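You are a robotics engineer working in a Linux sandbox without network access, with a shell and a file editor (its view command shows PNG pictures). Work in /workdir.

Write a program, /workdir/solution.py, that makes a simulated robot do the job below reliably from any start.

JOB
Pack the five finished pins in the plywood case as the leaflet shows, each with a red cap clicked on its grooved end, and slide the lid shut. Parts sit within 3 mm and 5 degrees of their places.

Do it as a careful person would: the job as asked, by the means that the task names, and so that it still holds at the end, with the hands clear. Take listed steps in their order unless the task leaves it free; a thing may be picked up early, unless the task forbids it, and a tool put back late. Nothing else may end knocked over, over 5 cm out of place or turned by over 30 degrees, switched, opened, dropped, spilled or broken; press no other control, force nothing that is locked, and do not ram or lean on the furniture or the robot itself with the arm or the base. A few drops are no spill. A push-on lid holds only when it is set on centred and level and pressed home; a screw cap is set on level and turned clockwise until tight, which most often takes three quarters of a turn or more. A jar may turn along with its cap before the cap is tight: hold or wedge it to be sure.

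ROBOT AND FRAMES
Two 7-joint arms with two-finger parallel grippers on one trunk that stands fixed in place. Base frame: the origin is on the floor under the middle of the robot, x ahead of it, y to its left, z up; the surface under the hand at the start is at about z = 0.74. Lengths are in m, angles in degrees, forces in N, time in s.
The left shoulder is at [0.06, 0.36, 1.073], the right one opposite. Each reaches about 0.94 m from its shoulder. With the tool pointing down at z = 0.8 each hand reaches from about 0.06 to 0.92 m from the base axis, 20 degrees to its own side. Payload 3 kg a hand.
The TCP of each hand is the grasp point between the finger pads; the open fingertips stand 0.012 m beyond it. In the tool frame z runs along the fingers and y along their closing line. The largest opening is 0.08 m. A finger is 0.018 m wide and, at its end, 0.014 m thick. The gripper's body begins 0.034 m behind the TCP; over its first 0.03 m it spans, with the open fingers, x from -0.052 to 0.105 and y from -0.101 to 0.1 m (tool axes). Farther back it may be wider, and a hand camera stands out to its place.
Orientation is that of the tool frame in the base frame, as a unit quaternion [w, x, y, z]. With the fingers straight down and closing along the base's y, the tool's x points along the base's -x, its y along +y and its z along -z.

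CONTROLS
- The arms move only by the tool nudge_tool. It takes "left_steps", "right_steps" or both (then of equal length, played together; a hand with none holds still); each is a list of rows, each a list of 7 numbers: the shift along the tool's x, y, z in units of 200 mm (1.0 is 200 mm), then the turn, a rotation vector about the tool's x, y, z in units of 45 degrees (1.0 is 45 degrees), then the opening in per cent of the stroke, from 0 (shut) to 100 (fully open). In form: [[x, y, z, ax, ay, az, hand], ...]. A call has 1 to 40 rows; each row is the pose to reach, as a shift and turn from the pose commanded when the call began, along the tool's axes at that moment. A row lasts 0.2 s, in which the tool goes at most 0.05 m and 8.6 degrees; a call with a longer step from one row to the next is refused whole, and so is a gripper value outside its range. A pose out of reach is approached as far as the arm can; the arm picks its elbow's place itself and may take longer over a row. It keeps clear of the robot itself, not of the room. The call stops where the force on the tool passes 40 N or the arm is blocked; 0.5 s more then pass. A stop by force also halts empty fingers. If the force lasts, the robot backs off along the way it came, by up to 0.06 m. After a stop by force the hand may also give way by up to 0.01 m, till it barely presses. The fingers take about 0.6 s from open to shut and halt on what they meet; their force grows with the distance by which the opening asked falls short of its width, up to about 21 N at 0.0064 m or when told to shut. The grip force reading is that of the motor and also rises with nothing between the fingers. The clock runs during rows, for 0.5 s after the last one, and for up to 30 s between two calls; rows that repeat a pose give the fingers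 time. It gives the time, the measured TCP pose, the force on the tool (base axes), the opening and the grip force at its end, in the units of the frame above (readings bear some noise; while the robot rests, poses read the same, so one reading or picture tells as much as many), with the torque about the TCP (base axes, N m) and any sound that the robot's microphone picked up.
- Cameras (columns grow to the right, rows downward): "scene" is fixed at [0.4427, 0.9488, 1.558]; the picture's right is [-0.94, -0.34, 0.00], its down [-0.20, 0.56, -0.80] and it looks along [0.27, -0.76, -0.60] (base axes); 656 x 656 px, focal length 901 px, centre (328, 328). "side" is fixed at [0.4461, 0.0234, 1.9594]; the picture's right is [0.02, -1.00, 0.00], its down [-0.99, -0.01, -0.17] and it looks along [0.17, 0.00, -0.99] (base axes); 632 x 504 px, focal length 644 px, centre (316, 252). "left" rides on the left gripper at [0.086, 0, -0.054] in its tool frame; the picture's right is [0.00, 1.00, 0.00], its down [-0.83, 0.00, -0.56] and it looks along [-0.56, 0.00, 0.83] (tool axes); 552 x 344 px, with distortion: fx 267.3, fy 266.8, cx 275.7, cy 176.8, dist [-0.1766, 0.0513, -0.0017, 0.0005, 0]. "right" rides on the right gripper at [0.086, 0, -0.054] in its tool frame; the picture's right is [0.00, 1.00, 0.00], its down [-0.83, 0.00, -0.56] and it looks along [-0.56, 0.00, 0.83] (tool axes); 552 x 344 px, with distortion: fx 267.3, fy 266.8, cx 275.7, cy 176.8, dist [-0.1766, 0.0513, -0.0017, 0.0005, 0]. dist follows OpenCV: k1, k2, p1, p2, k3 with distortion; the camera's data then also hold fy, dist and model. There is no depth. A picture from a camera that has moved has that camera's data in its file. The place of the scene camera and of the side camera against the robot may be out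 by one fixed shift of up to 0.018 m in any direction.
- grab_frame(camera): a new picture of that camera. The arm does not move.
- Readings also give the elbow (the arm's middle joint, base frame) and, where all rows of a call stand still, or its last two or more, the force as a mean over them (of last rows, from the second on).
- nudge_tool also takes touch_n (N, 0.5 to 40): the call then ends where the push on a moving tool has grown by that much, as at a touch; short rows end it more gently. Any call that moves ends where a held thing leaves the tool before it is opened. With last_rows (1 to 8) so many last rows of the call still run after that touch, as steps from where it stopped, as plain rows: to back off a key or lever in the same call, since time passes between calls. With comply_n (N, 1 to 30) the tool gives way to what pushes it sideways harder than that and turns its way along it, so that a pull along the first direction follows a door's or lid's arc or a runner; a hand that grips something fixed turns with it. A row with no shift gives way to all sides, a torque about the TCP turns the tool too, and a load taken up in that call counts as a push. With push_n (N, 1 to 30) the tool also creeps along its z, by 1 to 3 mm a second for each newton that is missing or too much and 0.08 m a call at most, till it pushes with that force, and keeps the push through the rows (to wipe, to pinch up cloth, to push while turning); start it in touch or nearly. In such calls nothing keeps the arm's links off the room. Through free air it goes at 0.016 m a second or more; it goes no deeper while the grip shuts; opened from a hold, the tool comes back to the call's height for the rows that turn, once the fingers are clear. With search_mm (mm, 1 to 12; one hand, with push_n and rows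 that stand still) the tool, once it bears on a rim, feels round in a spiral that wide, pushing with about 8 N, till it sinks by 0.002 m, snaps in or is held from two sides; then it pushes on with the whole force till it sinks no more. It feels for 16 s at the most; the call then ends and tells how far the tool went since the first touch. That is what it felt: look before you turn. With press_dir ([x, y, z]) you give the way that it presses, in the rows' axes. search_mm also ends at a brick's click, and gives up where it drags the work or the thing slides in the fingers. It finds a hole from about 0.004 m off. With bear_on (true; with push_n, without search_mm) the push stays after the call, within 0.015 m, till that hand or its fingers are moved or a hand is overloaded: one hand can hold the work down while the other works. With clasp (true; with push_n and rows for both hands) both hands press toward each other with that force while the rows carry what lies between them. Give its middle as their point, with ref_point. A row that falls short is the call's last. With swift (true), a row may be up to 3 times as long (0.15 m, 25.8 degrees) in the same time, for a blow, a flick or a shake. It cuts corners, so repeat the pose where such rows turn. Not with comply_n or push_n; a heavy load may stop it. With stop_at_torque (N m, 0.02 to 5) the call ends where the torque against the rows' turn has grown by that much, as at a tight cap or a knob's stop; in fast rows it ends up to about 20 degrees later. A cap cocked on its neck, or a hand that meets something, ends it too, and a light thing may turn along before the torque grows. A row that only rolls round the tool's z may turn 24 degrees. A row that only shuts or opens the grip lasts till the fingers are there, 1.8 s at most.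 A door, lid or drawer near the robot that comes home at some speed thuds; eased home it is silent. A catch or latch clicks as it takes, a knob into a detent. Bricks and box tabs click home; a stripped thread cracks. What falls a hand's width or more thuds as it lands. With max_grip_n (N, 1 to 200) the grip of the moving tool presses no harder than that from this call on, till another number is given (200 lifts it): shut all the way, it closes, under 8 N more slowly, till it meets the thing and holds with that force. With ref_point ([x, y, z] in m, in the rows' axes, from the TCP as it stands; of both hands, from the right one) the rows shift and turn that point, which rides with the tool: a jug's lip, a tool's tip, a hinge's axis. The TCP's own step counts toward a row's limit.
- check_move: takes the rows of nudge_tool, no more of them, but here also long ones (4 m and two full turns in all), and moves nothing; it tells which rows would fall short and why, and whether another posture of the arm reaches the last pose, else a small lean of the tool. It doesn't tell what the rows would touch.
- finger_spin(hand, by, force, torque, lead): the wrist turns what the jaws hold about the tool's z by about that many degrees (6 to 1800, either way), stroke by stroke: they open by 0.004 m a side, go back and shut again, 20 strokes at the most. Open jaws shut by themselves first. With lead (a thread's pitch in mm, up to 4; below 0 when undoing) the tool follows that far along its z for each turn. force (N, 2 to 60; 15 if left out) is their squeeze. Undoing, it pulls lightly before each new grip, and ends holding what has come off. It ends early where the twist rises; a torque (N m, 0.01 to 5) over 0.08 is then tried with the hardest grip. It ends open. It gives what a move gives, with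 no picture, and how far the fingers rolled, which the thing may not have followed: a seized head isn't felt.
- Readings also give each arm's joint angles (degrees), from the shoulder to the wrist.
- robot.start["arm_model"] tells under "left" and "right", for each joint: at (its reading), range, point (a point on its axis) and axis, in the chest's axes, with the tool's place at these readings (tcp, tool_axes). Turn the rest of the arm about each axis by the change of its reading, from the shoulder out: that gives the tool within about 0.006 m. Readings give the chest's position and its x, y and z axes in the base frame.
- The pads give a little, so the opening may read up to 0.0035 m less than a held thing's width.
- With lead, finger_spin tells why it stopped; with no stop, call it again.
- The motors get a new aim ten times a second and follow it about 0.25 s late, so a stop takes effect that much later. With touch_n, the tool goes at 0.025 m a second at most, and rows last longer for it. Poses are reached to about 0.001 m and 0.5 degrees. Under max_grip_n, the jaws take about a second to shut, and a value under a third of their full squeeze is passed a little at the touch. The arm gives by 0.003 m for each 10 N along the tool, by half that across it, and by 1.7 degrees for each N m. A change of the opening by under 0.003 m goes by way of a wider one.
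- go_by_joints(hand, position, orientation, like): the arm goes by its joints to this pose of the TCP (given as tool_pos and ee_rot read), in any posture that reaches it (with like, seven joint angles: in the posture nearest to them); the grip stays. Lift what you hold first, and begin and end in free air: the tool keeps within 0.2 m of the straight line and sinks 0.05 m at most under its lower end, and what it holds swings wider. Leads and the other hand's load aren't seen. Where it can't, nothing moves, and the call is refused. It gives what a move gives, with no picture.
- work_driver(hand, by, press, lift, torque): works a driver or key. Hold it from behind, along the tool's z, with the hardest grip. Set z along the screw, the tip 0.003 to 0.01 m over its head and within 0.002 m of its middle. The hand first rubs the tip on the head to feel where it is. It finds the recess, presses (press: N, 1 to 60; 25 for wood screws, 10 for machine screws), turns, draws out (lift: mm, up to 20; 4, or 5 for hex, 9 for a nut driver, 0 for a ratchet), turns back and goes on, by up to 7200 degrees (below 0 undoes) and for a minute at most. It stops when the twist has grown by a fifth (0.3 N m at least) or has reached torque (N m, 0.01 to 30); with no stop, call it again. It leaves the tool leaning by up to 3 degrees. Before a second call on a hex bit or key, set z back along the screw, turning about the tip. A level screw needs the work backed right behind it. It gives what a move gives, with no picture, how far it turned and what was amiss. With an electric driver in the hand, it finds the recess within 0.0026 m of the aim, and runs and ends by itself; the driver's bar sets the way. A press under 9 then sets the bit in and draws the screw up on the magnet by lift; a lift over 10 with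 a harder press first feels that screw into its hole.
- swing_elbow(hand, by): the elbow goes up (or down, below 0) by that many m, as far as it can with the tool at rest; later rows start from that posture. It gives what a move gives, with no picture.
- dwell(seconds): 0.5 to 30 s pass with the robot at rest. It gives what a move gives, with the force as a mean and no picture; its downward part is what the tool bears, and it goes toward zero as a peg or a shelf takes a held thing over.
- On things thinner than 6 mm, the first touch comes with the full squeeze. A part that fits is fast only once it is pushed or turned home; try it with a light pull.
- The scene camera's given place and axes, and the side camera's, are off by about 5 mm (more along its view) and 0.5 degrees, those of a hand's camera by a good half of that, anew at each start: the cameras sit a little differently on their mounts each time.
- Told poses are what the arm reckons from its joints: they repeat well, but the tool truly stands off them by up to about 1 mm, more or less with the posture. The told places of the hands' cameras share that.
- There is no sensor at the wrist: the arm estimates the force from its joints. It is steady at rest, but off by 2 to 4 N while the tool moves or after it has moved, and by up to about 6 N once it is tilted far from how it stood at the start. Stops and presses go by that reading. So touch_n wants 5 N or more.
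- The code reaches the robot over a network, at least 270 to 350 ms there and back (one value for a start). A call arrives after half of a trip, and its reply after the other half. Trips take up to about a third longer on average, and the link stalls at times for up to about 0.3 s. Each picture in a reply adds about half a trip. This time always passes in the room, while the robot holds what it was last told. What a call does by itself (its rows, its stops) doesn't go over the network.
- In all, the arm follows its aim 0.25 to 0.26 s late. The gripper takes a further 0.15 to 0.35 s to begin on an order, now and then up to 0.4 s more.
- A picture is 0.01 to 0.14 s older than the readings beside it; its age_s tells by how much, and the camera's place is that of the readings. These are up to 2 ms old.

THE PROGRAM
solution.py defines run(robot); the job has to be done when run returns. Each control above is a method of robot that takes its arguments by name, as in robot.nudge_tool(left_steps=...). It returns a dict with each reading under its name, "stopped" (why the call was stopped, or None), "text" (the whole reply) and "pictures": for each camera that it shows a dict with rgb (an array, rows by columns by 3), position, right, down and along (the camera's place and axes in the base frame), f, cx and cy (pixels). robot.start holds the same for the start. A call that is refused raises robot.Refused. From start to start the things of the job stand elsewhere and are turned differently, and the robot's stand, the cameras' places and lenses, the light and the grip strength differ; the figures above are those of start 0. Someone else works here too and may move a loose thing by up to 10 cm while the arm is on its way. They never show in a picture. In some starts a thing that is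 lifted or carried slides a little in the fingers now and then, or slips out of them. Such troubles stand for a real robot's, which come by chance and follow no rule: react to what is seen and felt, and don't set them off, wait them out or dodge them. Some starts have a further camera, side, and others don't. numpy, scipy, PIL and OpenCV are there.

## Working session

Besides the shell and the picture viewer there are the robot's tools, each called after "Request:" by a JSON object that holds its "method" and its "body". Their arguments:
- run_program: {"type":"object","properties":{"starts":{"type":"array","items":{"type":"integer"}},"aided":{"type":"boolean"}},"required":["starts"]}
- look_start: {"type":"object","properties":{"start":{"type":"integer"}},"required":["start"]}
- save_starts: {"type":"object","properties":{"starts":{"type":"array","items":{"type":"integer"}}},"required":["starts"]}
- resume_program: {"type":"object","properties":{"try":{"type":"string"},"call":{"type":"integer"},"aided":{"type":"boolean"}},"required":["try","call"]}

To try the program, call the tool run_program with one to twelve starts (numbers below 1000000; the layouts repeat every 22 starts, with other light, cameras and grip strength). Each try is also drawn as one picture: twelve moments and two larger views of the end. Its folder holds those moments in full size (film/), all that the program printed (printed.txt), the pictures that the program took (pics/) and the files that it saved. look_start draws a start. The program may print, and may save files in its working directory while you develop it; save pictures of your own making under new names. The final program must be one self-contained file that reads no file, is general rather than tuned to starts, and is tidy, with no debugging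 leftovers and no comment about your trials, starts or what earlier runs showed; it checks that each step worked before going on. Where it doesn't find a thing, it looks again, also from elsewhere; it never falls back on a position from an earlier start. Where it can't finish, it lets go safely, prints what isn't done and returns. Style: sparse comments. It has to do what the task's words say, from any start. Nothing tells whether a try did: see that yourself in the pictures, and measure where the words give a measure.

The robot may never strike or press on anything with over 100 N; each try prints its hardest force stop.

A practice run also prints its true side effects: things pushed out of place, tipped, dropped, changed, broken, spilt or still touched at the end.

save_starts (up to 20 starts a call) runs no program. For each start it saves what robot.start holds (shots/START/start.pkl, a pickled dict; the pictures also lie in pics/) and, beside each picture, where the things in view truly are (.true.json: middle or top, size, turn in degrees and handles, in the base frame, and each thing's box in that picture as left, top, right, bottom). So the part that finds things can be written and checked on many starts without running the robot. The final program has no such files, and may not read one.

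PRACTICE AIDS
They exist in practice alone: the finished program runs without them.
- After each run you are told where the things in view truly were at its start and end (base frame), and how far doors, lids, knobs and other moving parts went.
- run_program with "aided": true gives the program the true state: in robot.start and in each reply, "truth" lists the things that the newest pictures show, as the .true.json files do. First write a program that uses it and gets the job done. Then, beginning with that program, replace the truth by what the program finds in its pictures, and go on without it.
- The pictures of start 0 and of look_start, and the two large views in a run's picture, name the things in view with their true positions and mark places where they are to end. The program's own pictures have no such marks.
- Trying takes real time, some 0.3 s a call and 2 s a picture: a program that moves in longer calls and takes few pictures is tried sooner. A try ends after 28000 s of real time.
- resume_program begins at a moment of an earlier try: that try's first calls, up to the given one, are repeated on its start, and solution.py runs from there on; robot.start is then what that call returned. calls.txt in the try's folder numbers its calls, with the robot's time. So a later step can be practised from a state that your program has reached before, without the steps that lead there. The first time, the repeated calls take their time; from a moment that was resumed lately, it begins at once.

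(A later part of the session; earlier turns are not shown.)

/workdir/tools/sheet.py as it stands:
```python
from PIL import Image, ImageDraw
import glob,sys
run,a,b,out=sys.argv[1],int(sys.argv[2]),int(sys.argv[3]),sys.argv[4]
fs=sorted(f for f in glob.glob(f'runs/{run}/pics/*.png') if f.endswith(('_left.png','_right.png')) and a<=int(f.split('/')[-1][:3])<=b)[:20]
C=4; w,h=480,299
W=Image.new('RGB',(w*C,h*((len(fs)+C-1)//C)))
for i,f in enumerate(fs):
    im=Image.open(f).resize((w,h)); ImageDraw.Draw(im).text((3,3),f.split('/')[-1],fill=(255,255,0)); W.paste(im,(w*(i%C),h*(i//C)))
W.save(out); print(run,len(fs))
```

```bash
cd /workdir; cat src/d_stray.py; sed -n 1,125p src/f_bench.py
```

```text
# ---------------------------------------------------------------- finding things that have fallen

# Frames on each part's long edges, the rolls about them to try, points that have its tint, and its core.
Stray = namedtuple('Stray', 'edges rolls probes core')
STRAYS = {
    'cap': Stray((), (), [(0, 0, 9)], [(0, 0, 9)]),
    'capped pin': Stray([shift(6, 0, 76) @ turn(x=way) for way in (90, -90)], range(0, 360, 30), [(0, 0, 140), (0, 0, 148)],
                        corners([0], [0], range(8, 146, 4))),
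    'lid': Stray([turn(z=side) @ shift(89.5 if side % 180 else 83.5, 0, PLATE) @ turn(z=way)
                  for side in (0, 90, 180, 270) for way in (0, 180)], range(-30, 31, 2), corners((-60, 60), (-60, 60), [PLATE]),
                 corners(range(-75, 76, 5), range(-75, 76, 5), [6])),
    **{kind: Stray([shift(x, 0, z) for x in (-6, 6) for z in (0, SHAPES[kind].size[2])], range(0, 360, 15),
                   corners([0], (-76, -48, -16, 16, 48, 76), [9]), corners([0], range(-76, 77, 4), [level]))
       for kind, level in (('beech comb', 6), ('black comb', 12))},
}
RED_WALL = corners([INNER_X], (-INNER_Y, INNER_Y), (FLOOR, RIM))


def unexplained(shot, known):
    """The pixels whose edges, and those whose colours, are not due to the known things."""
    ways = np.array([(np.cos(angle), np.sin(angle)) for angle in np.radians(np.arange(0, 180, 15))])
    layers, colours = np.ones((len(ways), *shot.log.shape[:2]), np.uint8), np.ones(shot.log.shape[:2], np.float32)
    for thing in known:
        _, pixel, normal, _, _ = shot.outline(thing.shape, thing.pose, known)
        if len(pixel) < 3:
            continue
        strokes = (pixel[:, None] + [[-3], [3]] * (normal[:, ::-1] * [-1, 1])[:, None]).round().astype(np.int32)
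        alike, hull = np.abs(ways @ normal.T) > 0.95, cv2.convexHull(strokes.reshape(-1, 2))
        for layer, chosen in zip(layers, alike):
            cv2.polylines(layer, strokes[chosen], False, 0, 3)
            if thing.shape.turned and chosen.mean() > 0.4:
                cv2.fillConvexPoly(layer, hull, 0)
        if thing.kind == 'case' and apply(inv(thing.pose), shot.pose[:3, 3])[0] < INNER_X:
            cv2.fillConvexPoly(colours, cv2.convexHull(shot.project(apply(thing.pose, RED_WALL)).astype(np.int32)), 0)
        if thing.kind in ('cap', 'capped pin'):
            cap = drum(11, thing.shape.size[2] + np.array([-20, 2]))
            cv2.fillConvexPoly(colours, cv2.convexHull(shot.project(apply(thing.pose, cap)).astype(np.int32)), 0)
    uu, uv, vv = np.moveaxis(cv2.blur(shot.tensor, (3, 3)), -1, 0)
    way = np.round(np.degrees(np.arctan2(2 * uv, uu - vv)) / 30).astype(int) % len(ways)
    edges = np.take_along_axis(layers, way[None], 0)[0].astype(np.float32)
    return shot.cover_fingers(edges, 0), shot.cover_fingers(colours, 0)


class Clues:
    """What a picture shows near a place, apart from the things that are known."""

    def __init__(self, shot, table, kind, place, known):
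        self.eye, self.shape, self.probes = shot.pose[:3, 3], SHAPES[kind], STRAYS[kind].probes
        edges, colours = unexplained(shot, known)
        self.shot, self.tint = copy(shot), tinted(shot, table, SEARCHES[kind].tint)
        self.shot.tensor = cv2.GaussianBlur(shot.tensor * edges[..., None], (0, 0), 0.7)
        self.plane = grid(*[place[k] + np.arange(-220, 221) for k in (0, 1)], [place[2]])[:, :, 0]
        self.log, self.free, self.blobs = (sample(image, shot.project(self.plane)) for image in (shot.log, edges, colours * self.tint))
        self.free *= over_the_table(self.plane, 40)

    def lifted(self, points, heights):
        """Where the rays through points pass the heights."""
        return self.eye + (points - self.eye) * ((heights - self.eye[2]) / (points[..., 2] - self.eye[2]))[..., None]

    def long_edges(self):
        edges = cv2.Canny((60 * (self.log - 2)).clip(0, 255).astype(np.uint8), 10, 24) * (self.free > 0.6)
        lines = cv2.HoughLinesP(edges, 1, np.pi / 360, 30, minLineLength=50, maxLineGap=18)
        ends = [self.plane[[a, b], [c, d]] for c, a, d, b in (() if lines is None else lines[:, 0])]
        return sorted(ends, key=lambda pair: -np.linalg.norm(pair[1] - pair[0]))[:30]

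    def spots(self):
        _, _, stats, centres = cv2.connectedComponentsWithStats((self.blobs > 0.7).astype(np.uint8))
        return [self.plane[round(row), round(column)] for (column, row), area in zip(centres, stats[:, 4]) if 60 < area < 1500]

    def shows(self, points, ahead):
        """How plainly edges run from the points toward those ahead, as a mean along each row."""
        pixel = self.shot.project(points)
        normal = unit(self.shot.project(ahead) - pixel)[..., ::-1] * [-1, 1]
        return self.shot.crispness(pixel, normal, self.shape.plain).mean(-1)

    def rate(self, poses):
        tint = sample(self.tint, self.shot.project(apply(poses, self.probes))).mean(-1)
        if self.shape.turned:
            x, y, _ = apply(inv(poses), [self.eye])[:, 0].T
            poses = poses @ twist(np.degrees(np.arctan2(y, x))[:, None] * np.eye(6)[5])
        points, directions = self.shape.wire()
        return self.shows(apply(poses, points), apply(poses, points + 0.1 * directions)) * (0.3 + 0.7 * tint)


def over_the_table(points, margin=0.0):
    return (np.abs(points[..., 0] - 735) < 230 + margin) & (np.abs(points[..., 1]) < 570 + margin)


def possible(thing, known):
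    """Whether a part could lie there: on or over the table, and not inside another thing."""
    core = apply(thing.pose, STRAYS[thing.kind].core)
    gap = min([(core[:, 2] - TABLE).min()] + [other.shape.gap(apply(inv(other.pose), core)) for other in known])
    return 2 < gap < 20 and bool(over_the_table(thing.middle()[:3, 3], 70 * (thing.kind in SEATS)))


def edges_in_space(clues, heights):
    """The ends of long edges that several pictures agree on, best first."""
    pairs, parts, found = grid(heights, heights).reshape(-1, 2), np.linspace(0, 1, 14)[:, None], []
    for clue in clues:
        for ends in clue.long_edges():
            lines = clue.lifted(ends, pairs)
            points = lines[:, :1] + parts * (lines[:, 1:] - lines[:, :1])
            merit = sum(other.shows(points[:, :-1], points[:, 1:]) for other in clues if other is not clue)
            merit *= np.linalg.norm(ends[1] - ends[0]).clip(0, 150) ** 0.5
            for _ in range(2):
                best = merit.argmax()
                found.append((merit[best], lines[best]))
                merit = merit * (np.abs(pairs - pairs[best]).max(1) > 9)
    return [line for _, line in sorted(found, key=lambda pair: -pair[0])[:20]]


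def likely_poses(clues, kind, place):
    """Stacks of poses, each of which would account for one edge or one spot of colour."""
    heights, stray = place[2] + np.arange(-30, 55, 2.5), STRAYS[kind]
    if kind == 'cap':
        lying = np.array([ORIGIN] + [turn(z=yaw) @ turn(y=90) for yaw in range(0, 180, 15)]) @ shift(z=-9)
        for clue in clues:
            for spot in clue.spots():
                yield np.concatenate([shift(*centre) @ lying for centre in clue.lifted(spot, heights)])
        return
    for start, end in edges_in_space(clues, heights):
        slack = max(0, 85 - np.linalg.norm(end - start) / 2) + 10
        steps = grid([0], np.arange(-slack, slack, 4), [0], [0], stray.rolls, [0]).reshape(-1, 6)
        yield np.concatenate([spanning(start, end) @ twist(steps) @ inv(edge) for edge in stray.edges])


def hollowness(shots, pose, others):
    """How much darker a cap's upper end is in its middle than at its rim, in the near picture that faces it most."""
    top = pose @ shift(z=18)
    facing = [apply(inv(top), shot.pose[:3, 3]) for shot in shots]
    shot, eye = max(zip(shots, facing), key=lambda pair: unit(pair[1])[2] * pair[0].sees(top[None, :3, 3], others)[0])
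    rim, middle = (sample(shot.log, shot.project(apply(top, drum(radius, [0]))))[:, 0].mean() for radius in (7, 2.5))
    return (rim - middle - 0.15) * max(0.0, unit(eye)[2]) * (np.linalg.norm(eye) < 265)


def right_way_round(shots, cap, others):
    """A cap's pose, turned end for end if its hollow end was taken for the closed one."""
    return min((cap, moved(cap, (0, 0, 0, 180, 0, 0), SHAPES['cap'].middle)), key=lambda pose: hollowness(shots, pose, others))


def squared(kind, pose, drop=3.0):
    """The pose that looks the same and that plans expect; exactly on the table if the part stands there."""
    if SHAPES[kind].turned:
        pose = pose @ turn(z=bearing(pose[2]) if abs(pose[2, 2]) < 0.9 else -heading(pose))
    elif kind != 'lid' and pose[1, 1] < 0:
        pose = pose @ turn(z=180)
    level = pose[2, 2] > (0.9 if kind == 'cap' else 0.99) and abs(pose[2, 3] - TABLE) < drop
    return on_table(*pose[:2, 3], heading(pose)) if level else pose


def find_stray(shots, table, kind, place, known):
    """A part that lies anyhow near a place, from several pictures; None if it is not there."""
    clues, shape = [Clues(shot, table, kind, place, known) for shot in shots], SHAPES[kind]
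    rated, guesses, found = [], [], []
    for poses in likely_poses(clues, kind, place):
        poses = poses[(apply(poses, shape.wire()[0])[..., 2].min(1) > TABLE - 6) & over_the_table((poses @ shape.middle)[:, :3, 3])]
        if len(poses):
            merit = np.mean([clue.rate(poses) for clue in clues], axis=0)
            rated += [(merit[k], poses[k]) for k in np.argsort(-merit)[:5]]
    for _, pose in sorted(rated, key=lambda pair: -pair[0]):
        if len(guesses) < 12 and not any(np.all(gaps(pose @ shape.middle, guess @ shape.middle) < (3, 12)) for guess in guesses):
            guesses.append(pose)
    if SEARCHES[kind].size:
        guesses += [thing.pose for shot in shots for thing in find(shot, table, kind, place, 200, known)[:1]]
    for guess in guesses:
        swing = 20 if kind == 'cap' else 4
        thing = fit(shots, kind, guess, (4, 4, 4, swing, 12, 0 if shape.turned else 4), (2, 2, 2, 0, 0, 0), shape.middle, known)
        novel = np.mean([clue.rate(thing.pose[None])[0] for clue in clues])
        if thing.score > 0.63 and novel > 0.25 and possible(thing, known):
            found.append((thing.score + novel, thing))
    if not found:
        return None
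    thing = max(found, key=lambda pair: pair[0])[1]
    return Thing(kind, squared(kind, right_way_round(shots, thing.pose, known) if kind == 'cap' else thing.pose), thing.score)


# ---------------------------------------------------------------- what is where

def pin_seat(y):
    return shift(-75.5, y, PIN_LEVEL) @ turn(y=90) @ turn(z=180)


KIT = {'case': 1, 'block': 1, 'lid': 1, 'beech comb': 2, 'black comb': 2, 'cap': 5, 'capped pin': 5}
HOLES, NOTCHES = HOLE_PITCH * np.arange(2, -3, -1), PITCH * np.array([2, -2, 1, -1, 0])
SEATS = {'beech comb': FLOOR, 'black comb': 27.0}
# The parts in the leaflet's order, with their poses in the case's frame.
LID = Thing('lid', shift(INNER_X - 83.5, 0, LEDGE))
SEATING = [*[Thing('beech comb', shift(x, 0, SEATS['beech comb'])) for x in (SLOT_X, -SLOT_X)],
           *[Thing('capped pin', pin_seat(y)) for y in NOTCHES],
           *[Thing('black comb', shift(x, 0, SEATS['black comb'])) for x in (SLOT_X, -SLOT_X)], LID]
# How a packed part is fitted, and how far it may seem off its seat: along and about its own axes.
Check = namedtuple('Check', 'give spans limits least')
COMB_CHECK = Check((0.3, 0.7, 6, 4, 0.5, 0.2), (0, 0, 8, 6, 0, 0), (3, 3, 2.2, 2.2, 5, 5), 0.55)
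CHECKS = {'beech comb': COMB_CHECK, 'black comb': COMB_CHECK,
          'capped pin': Check((1, 2, 4, 1, 1, 0), (0, 0, 5, 0, 0, 0), (2.5, 4.5, 4.5, 3, 3, 9), 0.55),
          'lid': Check((6, 1, 1, 0.5, 0.5, 0.5), (8, 0, 0, 0, 0, 0), (2.5, 3, 3, 3, 3, 3), 0.65)}


class Bench:
    """The loose things, the pins left in the block and the parts packed in the case."""

    def __init__(self):
        self.loose, self.packed, self.drawn, self.capped = [], [], 0, False
        self.leaflet = np.zeros((0, 3))

    def all(self, kind):
        return [thing for thing in self.loose if thing.kind == kind]

    def one(self, kind):
        return self.all(kind)[0]

    def todo(self):
        return [part for part in SEATING if part not in self.packed]

    def hole(self, number):
        return self.one('block').pose @ shift(0, HOLES[number], PIN_FOOT)

    def pins(self):
        return [Thing('capped pin' if self.capped and k == self.drawn else 'pin', self.hole(k))
                for k in range(self.drawn, len(HOLES)) if self.all('block')]

    def around(self, thing=None):
        contents = [Thing(part.kind, case.pose @ part.pose) for case in self.all('case') for part in self.packed if part is not thing]
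        return [other for other in self.loose if other is not thing] + self.pins() + contents

    def cloud(self, thing=None):
        return np.concatenate([self.leaflet] + [other.cloud() for other in self.around(thing)])

    def level(self, start, end):
        """A height at which a hand clears everything between two poses."""
        points = self.cloud()
        way = np.linspace(start[:2, 3], end[:2, 3], 12)
        near = np.linalg.norm(points[:, None, :2] - way, axis=2).min(1) < 150
        return points[near, 2].max(initial=TABLE) + 60

    def missing(self, kind):
        """How many of a kind are not accounted for, with both hands empty."""
        in_use = {'cap': self.drawn + self.capped, 'capped pin': len(HOLES) - self.drawn}.get(kind, 0)
        return KIT[kind] - in_use - sum(thing.kind == kind for thing in self.loose + self.packed)

    def collect(self, shot, table, kinds):
        for kind in filter(self.missing, kinds):
            self.loose += find(shot, table, kind, (740, shot.pose[1, 3] / 2), 380, self.around())[:self.missing(kind)]

    def confirm(self, arm, thing, slack=4.0, shot=None):
        """Correct a thing's place by a picture; a Setback if it is not there or thereabouts."""
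        shot, least = shot or arm.look(), SEARCHES[thing.kind].least
        held = [arm.held()] if arm.load else []
        seen = [refit(shot, thing, slack, self.around(thing) + held)]
        if seen[0].score < least + 0.2 and thing.stands():
            seen += find(shot, arm.table, thing.kind, thing.pose[:2, 3], 120, [t for t in self.loose if t is not thing])[:1]
        best = max(seen, key=lambda found: found.score)
        if best.score < least:
            raise Setback(f'the {thing.kind} is not where it was', thing)
        fallen_cap = thing.kind == 'cap' and not thing.stands()
        thing.pose = right_way_round([shot], best.pose, self.around(thing)) if fallen_cap else best.pose

    def offset(self, shots, part):
        """How far a part is seen off its seat in the case; far off if it is not seen there."""
        check, seat, middle = CHECKS[part.kind], self.one('case').pose @ part.pose, part.shape.middle
        seen = fit(shots, part.kind, seat, check.give, check.spans, middle, self.around(part))
        return untwist(inv(seat @ middle) @ seen.pose @ middle) if seen.score > check.least else np.full(6, np.inf)

    def sits(self, shots, part):
        if part.kind == 'lid':
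            # Under the lid only its rim tells where the case is.
            case = self.one('case')
            rim = refit(shots[0], Thing('rim', case.pose), 6, [])
            if rim.score < 0.85:
                return False
            case.pose = rim.pose
        return bool(np.all(np.abs(self.offset(shots, part)) < CHECKS[part.kind].limits))

    def claim(self, shots, table, kind):
        """Enter a missing part that is seen in its seat, back in its hole or on its pin. False if there is none."""
        for part in self.todo()[:1]:
            there = apply(self.one('case').pose, part.cloud())
            if part.kind == kind and any(shot.sees(there).mean() > 0.5 for shot in shots) and self.sits(shots, part):
                self.packed.append(part)
                return True
        if kind == 'capped pin' and not self.capped:
            pin = fit(shots, kind, self.hole(self.drawn - 1), (1, 1, 1, 1.5, 1.5, 0), (0, 0, 0, 2, 2, 0), others=self.around())
            if pin.score > 0.7 and red_at(shots, table, apply(pin.pose, [(0, 0, CAPPED_LENGTH - 9)])):
                self.drawn, self.capped = self.drawn - 1, True
                return True
        if kind == 'cap' and self.pins() and not self.capped:
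            home = self.hole(self.drawn) @ shift(z=CAPPED_LENGTH - 18)
            cap = fit(shots, kind, home @ shift(z=7), (2, 2, 6, 3, 3, 0), (2, 2, 8, 0, 0, 0), others=self.loose)
            if cap.score > SEARCHES[kind].least and red_at(shots, table, apply(cap.pose, [(0, 0, 9)])):
                self.capped = bool(cap.pose[2, 3] < home[2, 3] + 1.5)
                self.loose += [] if self.capped else [Thing(kind, squared(kind, cap.pose))]
                return True
        return False
```

```bash
cd /workdir; ./py tools/sheet.py 065_start334 140 216 view/a.png; sed -n 1,92p src/g_plans.py; sed -n 140,190p src/g_plans.py; sed -n 186,218p src/c_vision.py; cat tools/snap.py
```

```text
065_start334 17
# ---------------------------------------------------------------- plans

Hold = namedtuple('Hold', 'cost tool opening load')
Grasp = namedtuple('Grasp', 'merit arm thing hold')
HOOK_DEPTH, HOOK_GAP, SKEW_PULL, ROD_SLOPE = 6.5, 2.5, 32.0, 17.0
PIN_GRIP = shift(z=7) @ turn(y=90) @ shift(z=-82)
BY_END, LAST_NOTCH, AWKWARD = 1.5 * PITCH, 2 * PITCH - 8, 40.0


def across(arm, x, y, z):
    """The tool pointing down, closing along x, with its camera on the arm's own side."""
    return shift(x, y, z) @ turn(z=-90 * arm.sign) @ DOWN


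def comb_load(arm, kind, offset=PITCH / 2, side=0):
    shape = SHAPES[kind]
    width, height = shape.size[[2, 0] if side % 180 else [0, 2]]
    grip = inv(shape.middle @ turn(y=side) @ across(arm, 0, offset * arm.sign, height / 2 + 2))
    return Load(kind, grip, width, not side and offset != BY_END, bool(side) and offset == BY_END)


def leaned(load, lean):
    """The load with the hand leaning along it, about the lower edge of the fingertips."""
    edge, slight = shift(9.5 * np.sign(lean), 0, 12), abs(lean) < 15
    return Load(load.kind, edge @ turn(y=lean) @ inv(edge) @ load.grip, load.width, load.handy and slight, load.pass_on and slight)


def holds(arm, kind):
    """Ways to hold a thing, with the open tool's pose in its frame. A rod is a black comb that is held to reach with."""
    if kind == 'cap':
        for yaw, side, opening in product((*range(-180, 180, 15), -172, -8, 8, 172), (0, 12, -12, *range(30, 331, 15)), (38, 27)):
            tool = shift(z=9) @ turn(z=yaw) @ turn(y=side) @ DOWN @ shift(z=-8)
            cost = abs(yaw + 15) / 60 + abs(side) / 3 if side < 15 else 15 + side / 5
            yield Hold(cost + 2 * (opening < 30), tool, opening, Load(kind, inv(tool), 17.0, side < 15 and arm.sign > 0))
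        for lean, way, slide in product(range(-30, 31, 15), (90, -90), (0, 4, -4)):
            by_ends = shift(z=9) @ turn(z=lean) @ turn(y=90) @ DOWN @ turn(z=way) @ shift(slide, 0, -8)
            yield Hold(60 + abs(lean) / 5 + abs(slide), by_ends, 28, Load(kind, inv(by_ends), 18.0, False))
    elif kind == 'capped pin':
        for flip, slide, lean in product((0, 180), (0, 7, 14, -14, 28, -28, 42), (0, 12, -12, -30, -42)):
            load = leaned(Load(kind, turn(z=flip) @ shift(x=slide) @ PIN_GRIP, 12.0, not flip and 0 <= slide <= 14), lean)
            for roll, opening in product((0, 9, -9, 18, -18, 30, -30), (34, 24, 19)):
                cost = 10 * (not load.handy) + abs(slide - 5) / 5 + abs(lean) / 5 + abs(roll) / 6 + (34 - opening) / 5
                yield Hold(cost, turn(z=roll) @ inv(load.grip), opening, load)
    elif kind in SEATS:
        for side, offset, lean in product((0, 90, -90, 180), (PITCH / 2, BY_END, -PITCH / 2), (0, -30, -42)):
            load = leaned(comb_load(arm, kind, offset, side), lean)
            cost = AWKWARD - lean / 5 if lean else 15 + 15 * (offset != BY_END) if side else 5 * (offset < 0) + 16 * (offset == BY_END)
            for flip, roll, wider in product((0, 180), (0, 4, -4, 8, -8), (20, 9)):
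                tool = turn(z=flip) @ inv(load.grip) @ moved(ORIGIN, (0, 0, 0, roll, 0, 0), shift(z=8))
                yield Hold(cost + abs(roll) / 3 + 2 * (wider < 10), tool, load.width + wider, load)
    elif kind == 'rod':
        load = leaned(comb_load(arm, 'black comb', -LAST_NOTCH), -42)
        load.grip = load.grip @ shift(z=4)
        for flip in (0, 180):
            yield Hold(0, turn(z=flip) @ inv(load.grip), 32, load)
    elif kind == 'case':
        for offset, lean in ((0, 0), (30, 0), (60, 0), (60, 12), (60, 24)):
            load = leaned(Load(kind, inv(across(arm, -83.6, offset * arm.sign, 48)), 8.75), lean)
            yield Hold(offset / 10 + lean / 4, inv(load.grip), 32, load)
    else:
        yield Hold(0, across(arm, HANDLE_X, 0, 20), 40, Load(kind, inv(across(arm, HANDLE_X, 0, 20)), 16.0))


@lru_cache(None)
def ranked_holds(arm, kind):
    return sorted(holds(arm, kind), key=lambda hold: hold.cost)


def best_grasp(arm, thing, obstacles, shunned=(), use=None):
    """The roomiest grasp in reach, or None. Tool poses that have failed are shunned."""
    best = None
    for hold in ranked_holds(arm, use or thing.kind):
        if best and 10 - hold.cost <= best.merit:
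            break
        tool = thing.pose @ hold.tool
        if abs(tool[2, 1]) > 0.5 or not arm.reaches(tool) or over_table(tool, hold.opening) < 0.5:
            continue
        room = min(clearance(tool @ shift(z=-back), hold.opening, obstacles) for back in (0, 20))
        merit = min(room, 10) - hold.cost - 6 * sum(np.all(gaps(tool, pose) < 8) for pose in shunned)
        if room > 1 and (not best or merit > best.merit):
            best = Grasp(merit, arm, thing, hold)
    return best


def pin_release(y):
    """Where a pin is let go. By the walls the hand leans inward, and the pin rolls down the notch."""
    outer = np.sign(y) * (abs(y) > 1.5 * PITCH)
    return shift(0, -3.5 * outer, 2 + 2 * abs(outer)) @ pin_seat(y) @ turn(z=18 * outer)


def work_tools(left, right):
    """The poses, in the case's frame, that ask most of each arm."""
    if covers(case.pose, case.shape.size, thing.middle()[:3, 3], 0):
        return None
    places = [shift(x, y) @ case.pose for x, y in product(range(-100, 101, 10), repeat=2)]
    return max(filter(serves, places), key=lambda pose: room(pose) - apart(pose, case.pose) / 4, default=None)


def attitudes(load):
    """Orientations of the tool for putting a load down, with their costs: level, and right side up if it can."""
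    for azimuth, pitch in product(range(-180, 180, 15), (0, 12, -12, 30, 42, 54)):
        tool = pitched(azimuth, pitch)
        pose = tool @ load.grip
        if load.kind == 'cap':
            cost = 20 * np.degrees(np.arccos(pose[2, 2].clip(-1, 1))) + (0 if pitch < 15 else abs(azimuth - 30))
        elif load.kind == 'capped pin':
            cost = 900 * abs(pose[2, 2]) + 90 * abs(pose[1, 2])
        else:
            cost = 900 * abs(pose[2, 1]) + (abs(heading(pose)) if load.kind == 'lid' else 60 * abs(pose[0, 1]))
        yield cost + abs(pitch), tool


def free_spot(bench, arm, case_goal, use=None):
    """The tool's pose that leaves its load out of the case's way, if possible where it can be taken in a better hold."""
    load, obstacles = arm.load, np.r_[bench.cloud(), Thing('case', case_goal).cloud()]
    taken, tall = cKDTree(obstacles[:, :2]), cKDTree(obstacles[obstacles[:, 2] > TABLE + 45, :2])

    def promising(part):
        if part.kind == 'cap':
            return load.handy or tall.query(part.middle()[:2, 3])[0] > 115
        grasp = best_grasp(arm, Thing(part.kind, squared(part.kind, part.pose, 12)), obstacles, use=use)
        return grasp and (use or grasp.hold.load.handy or grasp.hold.load.pass_on)

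    spots = grid(range(560, 831, 15), range(-60 if load.kind == 'cap' else -480, 481, 15)).reshape(-1, 2)
    plans = [(cost + np.linalg.norm(spot - arm.tool[:2, 3]) + 12 * max(0.0, 45 - room), spot, tool)
             for cost, tool in sorted(attitudes(load), key=lambda pair: pair[0])[:24]
             for spot, room in zip(spots, taken.query(spots)[0]) if room > 22]
    for (margin, choosy), (_, spot, tool) in product(((30, True), (15, True), (15, False)), sorted(plans, key=lambda plan: plan[0])):
        part = Thing(load.kind, tool @ load.grip)
        tool = shift(*spot - part.middle()[:2, 3], TABLE - part.lowest()) @ tool
        tool = raised(tool, max(0.0, 1 - over_table(tool, load.width + 10)))
        part.pose = tool @ load.grip
        if (part.cloud()[:, 0].min() > 545 and taken.query(part.cloud()[:, :2])[0].min() > margin
                and (tool[2, 2] < -0.7 or spot[0] < 610) and arm.reaches(tool, EASY_STRETCH)
                and not in_the_way([part], bench.one('case').pose, case_goal, 12) and clearance(tool, 38, obstacles) > 5
                and (not choosy or promising(part))):
            return tool
    raise Setback(f'there is no room for the {load.kind}')


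def meeting(giver, taker):
    """The two tools' poses and the taker's load for passing a comb on, a quarter turn nearer to a hold from the top."""
    kind, plans = giver.load.kind, []
ALIASES = {'capped pin': [(0, 0, 10), (0, 0, 20)], **dict.fromkeys(('case', 'rim'), [(10, 0, 0), (0, 10, 0)]),
           **dict.fromkeys(('beech comb', 'black comb'), [(0, 10, 0), (0, 20, 0)])}


def refit(shot, thing, slack, others):
    """A thing that may have slid or turned a little on what it lies on."""
    slides = [np.zeros(3)] + [way * np.array(alias) for alias in ALIASES.get(thing.kind, ()) for way in (-1, 1)]
    about, turns = inv(thing.pose) @ shift(*thing.middle()[:3, 3]), thing.kind != 'cap' or not thing.stands()
    seen = [fit([shot], thing.kind, thing.pose @ shift(*slide), (6, 6, 0, 0, 0, 4 * turns),
                (slack, slack, 0, 0, 0, turns * slack / 2), about, others) for slide in slides]
    return max(seen, key=lambda found: found.score - apart(found.middle(), thing.middle()) / 250)


# Where to begin looking for a held part: slid along the pads, sunk, and swung about the closing line.
Slips = namedtuple('Slips', 'slid sunk swung least')
SLIPS = {'capped pin': Slips(range(-54, 25, 6), [0], (0, -8, 8), 0.55), 'cap': Slips([0], (0, 4, 8), [0], 0.55),
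         'beech comb': Slips(range(-12, 13, 6), (0, 5), (0, -8, 8), 0.52), 'black comb': Slips([0], [0], (0, -6, 6), 0.64),
         'lid': Slips(range(-12, 13, 6), (0, 5), (0, -8, 8), 0.55)}


def fit_held(shot, kind, grip):
    """A held part, and how far it has slid, sunk and swung in the fingers."""
    about, tries = inv(grip) @ shift(z=4), []
    give = (1.5, 0.6, 1.5, 1, 1, 0.5) if kind == 'cap' else (3, 0.6, 1.5, 1, 4, 0.5)
    for x, z, swing in product(*SLIPS[kind][:3]):
        guess = moved(shot.tool @ grip, (x, 0, z, 0, swing, 0), about)
        seen = fit([shot], kind, guess, give, (give[0], 0.6, 2.5, 0, give[4], 0), about)
        tries.append((seen, np.abs(untwist(inv(shot.tool @ grip @ about) @ seen.pose @ about)[::2])))
    return max(tries, key=lambda pair: pair[0].score - pair[1] @ [1 / 600, 1 / 150, 1 / 400])


def calibrate(shots, pose, others=()):
    """The camera's error on its mount, from several pictures of the case at rest."""
# snap.py RUN n -> dev/x_resume.py
import pickle,sys
S=pickle.load(open('/workdir/runs/%s/snap.pkl'%sys.argv[1],'rb'))
if len(sys.argv)<3: print([(n,len(s['packed'])) for n,s in S.items()])
else: open('/workdir/dev/x_resume.py','w').write('\nRESUME = %r\n'%pickle.dumps(S[int(sys.argv[2])]))
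```

View /workdir/view/a.png

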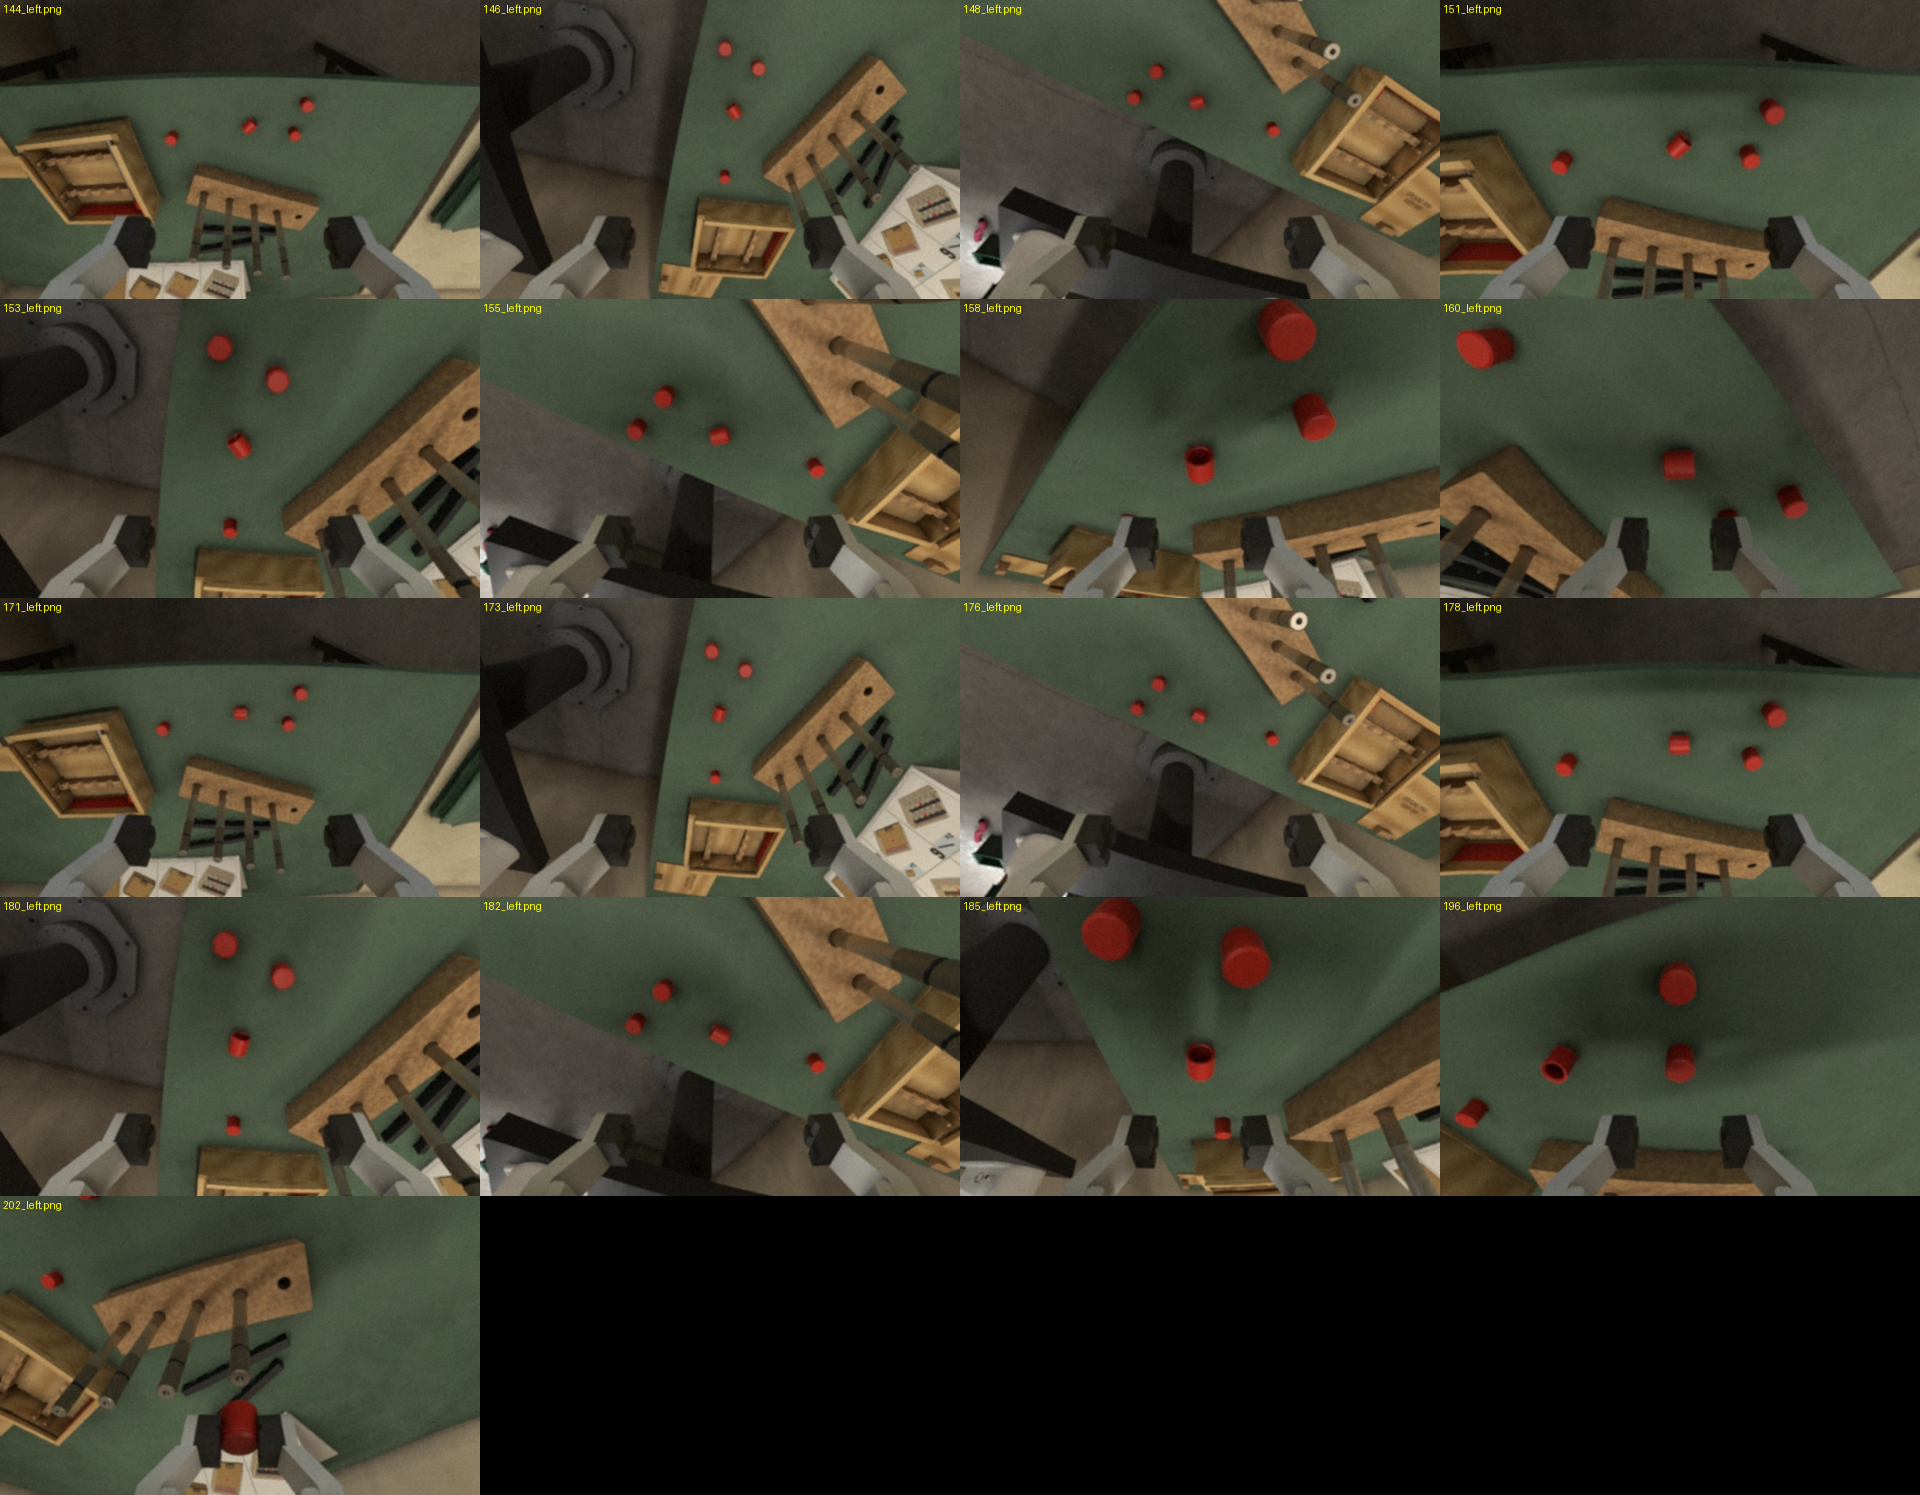

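```bash
cd /workdir; sed -n 1,50p src/c_vision.py; grep -n "def look" -A12 src/e_arm.py; sed -n 218,240p src/c_vision.py; cat dev/debug.py | head -120; cat runs/065_start334/pics/185_left.json | head -c 900; ls runs/065_start334/pics | head -20; grep -n "def stands" -A4 src/b_shapes.py
```

```text
# ---------------------------------------------------------------- vision

@dataclass(eq=False)
class Thing:
    kind: str
    pose: np.ndarray
    score: float = 0.0

    @property
    def shape(self):
        return SHAPES[self.kind]

    def cloud(self):
        return apply(self.pose, self.shape.cloud)

    def middle(self):
        return self.pose @ self.shape.middle

    def lowest(self):
        return apply(self.pose, self.shape.hull)[:, 2].min()

    def stands(self):
        return self.pose[2, 2] > 0.995 and abs(self.pose[2, 3] - TABLE) < 0.1


class Shot:
    """A hand camera's picture, with the place it was taken from."""

    def __init__(self, picture, tool, opening, mount):
        self.lens, self.tool = picture, tool
        self.fingers = [tool @ turn(z=side) @ shift(y=opening / 2) for side in (0, 180)]
        self.told = self.told_pose(picture)
        self.pose = self.told @ mount
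        rgb = np.asarray(picture['rgb'], np.float32)
        self.linear = cv2.GaussianBlur((rgb / 255) ** 2.2, (0, 0), 0.5)
        self.log = np.log(cv2.GaussianBlur(rgb, (0, 0), 0.8) + 12)
        du, dv = (cv2.Sobel(self.log, cv2.CV_32F, k, 1 - k, scale=1 / 8) for k in (1, 0))
        self.tensor = np.stack([(du * du).sum(2), (du * dv).sum(2), (dv * dv).sum(2)], -1)

    @staticmethod
    def told_pose(picture):
        pose = shift(*1000 * np.array(picture['position']))
        axes = np.array([picture['right'], picture['down'], picture['along']]).T
        pose[:3, :3] = Rotation.from_matrix(axes).as_matrix()
        return pose

    def pixels(self, local):
        lens = self.lens
        k1, k2, p1, p2, k3 = lens.get('dist', (0,) * 5)
        depth = np.maximum(local[..., 2], 1.0)
89:    def look(self):
90-        picture = self.picture()
91-        self.tool = Shot.told_pose(picture) @ inv(self.camera)
92-        shot = Shot(picture, self.tool, self.opening, self.mount)
93-        if self.table is None:
94-            self.table = table_colour(shot)
95-        return shot
96-
97-    def stretch(self, tool):
98-        """How far the wrist has to be from the shoulder for a pose."""
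99-        x, y, z = apply(inv(tool), self.shoulder)
100-        return float(np.hypot(np.hypot(x, y) - WRIST_ASIDE, z + WRIST_BACK))
101-
    """The camera's error on its mount, from several pictures of the case at rest."""
    shape, count, mount, level = SHAPES['case'], len(shots), np.eye(4), pose
    poses = [fit([s], 'case', pose, (20, 20, 10, 0.5, 0.5, 10), (12, 12, 9, 0, 0, 0), others=others).pose for s in shots]
    give = np.r_[50, 50, 0.3, 0, 0, 20, 3, 3, 6, 0.4, 0.4, 0.4, np.tile([0.25, 0.25, 0.25, 0.03, 0.03, 0.03], count)]
    for reach in (4, 3, 3, 2, 2):
        blocks = []
        for k, shot in enumerate(shots):
            rates, offset, trust = edge_equations(shot, shape, poses[k], reach, ORIGIN, others)
            offset = offset + rates[:, :6] @ untwist(inv(pose) @ poses[k])
            blocks.append((np.c_[rates, np.kron(np.eye(count)[k], rates[:, :6])], offset, trust))
        rates, offset, trust = (np.concatenate(part) for part in zip(*blocks))
        start = np.r_[np.zeros(12), np.concatenate([untwist(inv(pose) @ p) for p in poses])]
        strayed = np.r_[untwist(inv(level) @ pose), untwist(mount), np.zeros(6 * count)]
        step = start + robust_step(rates, offset - rates @ start, trust, give, strayed + start, reach / 2)
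        pose, mount = pose @ twist(step[:6]), mount @ twist(step[6:12])
        poses = [pose @ twist(own) for own in step[12:].reshape(count, 6)]
        for shot in shots:
            shot.pose = shot.told @ mount
    scatter = max(apart(pose, p) for p in poses)
    return mount, Thing('case', pose, min(support([s], shape, pose, others) for s in shots)), scatter




import pickle as _pk, sys as _sys, time as _time
np.set_printoptions(precision=1, suppress=True, linewidth=220)
_LOG = []; _OUT = open('trace.txt', 'w'); _N = [0]; _SNAP = {}; _JOB = [None]
def _where(depth=2):
    f = _sys._getframe(depth); names = []
    while f and len(names) < 3:
        n = f.f_code.co_name
        if not n.startswith(('_', '<')) and n not in ('move', 'play', 'go_by_joints', 'read', 'work', 'pack_next', 'look_from', 'refit'): names.append(n)
        f = f.f_back
    return '<'.join(names)
def note(*a):
    print(*a, file=_OUT); _OUT.flush()
def _show(p): return np.r_[p[:3, 3] - [0, 0, TABLE], untwist(p)[3:]]
_read, _look, _fit = Arm.read, Arm.look, fit
def _r(self, reply):
    _N[0] += 1
    try: _read(self, reply)
    finally:
        y, l = self.yaw_and_lean(self.tool)
        note('%3d %5.1f' % (_N[0] - 2, reply['time_s']), self.side[0], _where(), self.tool[:3, 3] - [0, 0, TABLE], 'yaw %.1f' % y, l[:2], 'w %.1f' % self.opening,
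             'F', np.array(reply[self.side + '_contact_force']), 'q', *self.joints.round().astype(int), self.heard, (self.stopped or '')[:130])
def _state(job):
    b = job.bench
    return dict(loose=[(t.kind, t.pose, t.score) for t in b.loose], packed=[SEATING.index(p) for p in b.packed], drawn=b.drawn, capped=b.capped, home=job.home, leaflet=b.leaflet[::11*0+1].astype(np.float32),
                leads={k: list(v) for k, v in job.leads.items()}, arms=[(a.mount, a.table, a.jaws, a.load and (a.load.kind, a.load.grip, a.load.width, a.load.handy, a.load.pass_on)) for a in (job.left, job.right)])
def _l(self):
    before = self.tool; shot = _look(self); _N[0] += 1
    shot.number = _N[0] - 2
    _LOG.append(dict(n=shot.number, side=self.side, opening=self.opening, mount=self.mount, table=self.table, truth=_TRUTH[0], where=_where(), fits=[],
                     state=_JOB[0] and _state(_JOB[0])))
    shot.entry = _LOG[-1]
    note('%3d LOOK' % shot.number, self.side[0], _where(), 'drift', untwist(inv(before) @ self.tool)[:3])
    return shot
_TRUTH = [None]
def _p(self):
    r = self.robot.grab_frame(camera=self.side); _TRUTH[0] = r.get('truth'); return r['pictures'][self.side]
Arm.picture = _p
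_NAMES = {'case': ('case', 29), 'lid': ('lid', 12), 'beech comb': ('beech', 10), 'black comb': ('black', 8.5), 'cap': ('cap', 9), 'pin': ('pin', 75), 'capped pin': ('pin', 75)}
def _true(t):
    if not _TRUTH[0] or t.kind not in _NAMES: return ''
    name, h = _NAMES[t.kind]; c = apply(t.pose, (0, 0, h))
    T = [o for o in _TRUTH[0] if name in o['name']]
    if not T: return ''
    o = min(T, key=lambda o: np.linalg.norm(1000 * np.array(o['centre']) - c))
    return 'ERR %s tilt %s/%.0f' % (c - 1000 * np.array(o['centre']), o['tilt'], np.degrees(np.arccos(t.pose[2, 2].clip(-1, 1)))) + ('' if 'pin' in t.kind or t.kind == 'cap' else ' yaw %.1f' % (heading(t.pose) - o['yaw'] - 90))
def _tell(shots, t, guess, ab=np.eye(4)):
    for shot in shots:
        if hasattr(shot, 'entry'): shot.entry['fits'].append((t.kind, t.pose, t.score))
    note('      fit', _where(3), t.kind, _show(t.pose), 'd', untwist(inv(guess @ ab) @ t.pose @ ab), '%.2f' % t.score, _true(t))
    return t
def fit(shots, kind, guess, give, spans=None, about=ORIGIN, others=()):
    t = _fit(shots, kind, guess, give, spans, about, others)
    f = _sys._getframe(1)
    if {f.f_code.co_name, f.f_back.f_code.co_name} & {'fit_held', 'refit', 'find_stray'}: return t
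    return _tell(shots, t, guess, about)
_fit_held, _refit, _find_stray = fit_held, refit, find_stray
def fit_held(shot, kind, grip):
    t, s = _fit_held(shot, kind, grip)
    return _tell([shot], t, shot.tool @ grip, inv(grip) @ shift(z=4)), s
def refit(shot, thing, slack, others):
    return _tell([shot], _refit(shot, thing, slack, others), thing.pose, thing.shape.middle)
def find_stray(shots, table, kind, place, known):
    t0 = _time.time(); t = _find_stray(shots, table, kind, place, known)
    shots[-1].entry['stray'] = (kind, place, [(k.kind, k.pose) for k in known])
    note('      STRAY', kind, np.array(place), 'found' if t else 'none', '%.0fs' % (_time.time() - t0))
    return t and _tell(shots, t, t.pose)
Arm.read, Arm.look = _r, _l
_init, _next, _draw_back = Job.__init__, Job.pack_next, Job.draw_back
def _i(self, robot):
    _init(self, robot); _JOB[0] = self
    s = globals().get('RESUME')
    if s:
        s = _pk.loads(s); b = self.bench; _N[0] += s['n']; b.leaflet = s.get('leaflet', b.leaflet)
        b.loose, b.packed, b.drawn, b.capped, self.home, self.leads = [Thing(*t) for t in s['loose']], [SEATING[k] for k in s['packed']], s['drawn'], s['capped'], s['home'], s['leads']
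        for a, (mount, table, jaws, load) in zip((self.left, self.right), s['arms']):
            a.mount, a.table, a.jaws, a.load = mount, table, jaws, load and Load(*load[:3], *(load[3:] if len(load) > 4 else ()))
def _n(self):
    _SNAP[_N[0] - 2] = dict(_state(self), n=_N[0] - 2); note('      SNAP', _N[0] - 2, self.bench.todo()[0].kind, len(self.bench.packed))
    _next(self)
Job.__init__, Job.pack_next = _i, _n
_tackle, _hunt = Handler.tackle, Scout.hunt
def _snap(self, why):
    _SNAP[_N[0] - 2] = dict(_state(self), n=_N[0] - 2); note('      SNAP', _N[0] - 2, why)
def _t(self, things):
    if not things[0].stands(): _snap(self, 'tackle ' + things[0].kind)
    return _tackle(self, things)
def _h(self, kind):
    _snap(self, 'hunt ' + kind); return _hunt(self, kind)
Handler.tackle, Scout.hunt = _t, _h
_print = print
def print(*a, **k):
    if 'file' not in k: _print('[%d]' % (_N[0] - 2), *a); _print('#####', *a, file=_OUT)
    else: _print(*a, **k)
_run = run
def run(robot):
    try: _run(robot)
    finally: _pk.dump(_LOG, open('log.pkl', 'wb')); _pk.dump(_SNAP, open('snap.pkl', 'wb'))
{"position": [0.5877, 0.3269, 0.8303], "right": [1.0, 0.0063, -0.0053], "down": [0.0081, -0.6188, 0.7855], "along": [0.0017, -0.7856, -0.6188], "f": 267.3, "cx": 275.7, "cy": 176.8, "fy": 266.8, "dist": [-0.1766, 0.0513, -0.0017, 0.0005, 0], "model": "radial", "age_s": 0.022}000_left.json
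000_left.png
000_right.json
000_right.png
000_scene.json
000_scene.png
000_side.json
000_side.png
004_left.json
004_left.png
006_left.json
006_left.png
009_left.json
009_left.png
011_left.json
011_left.png
014_left.json
014_left.png
018_right.json
018_right.png
```

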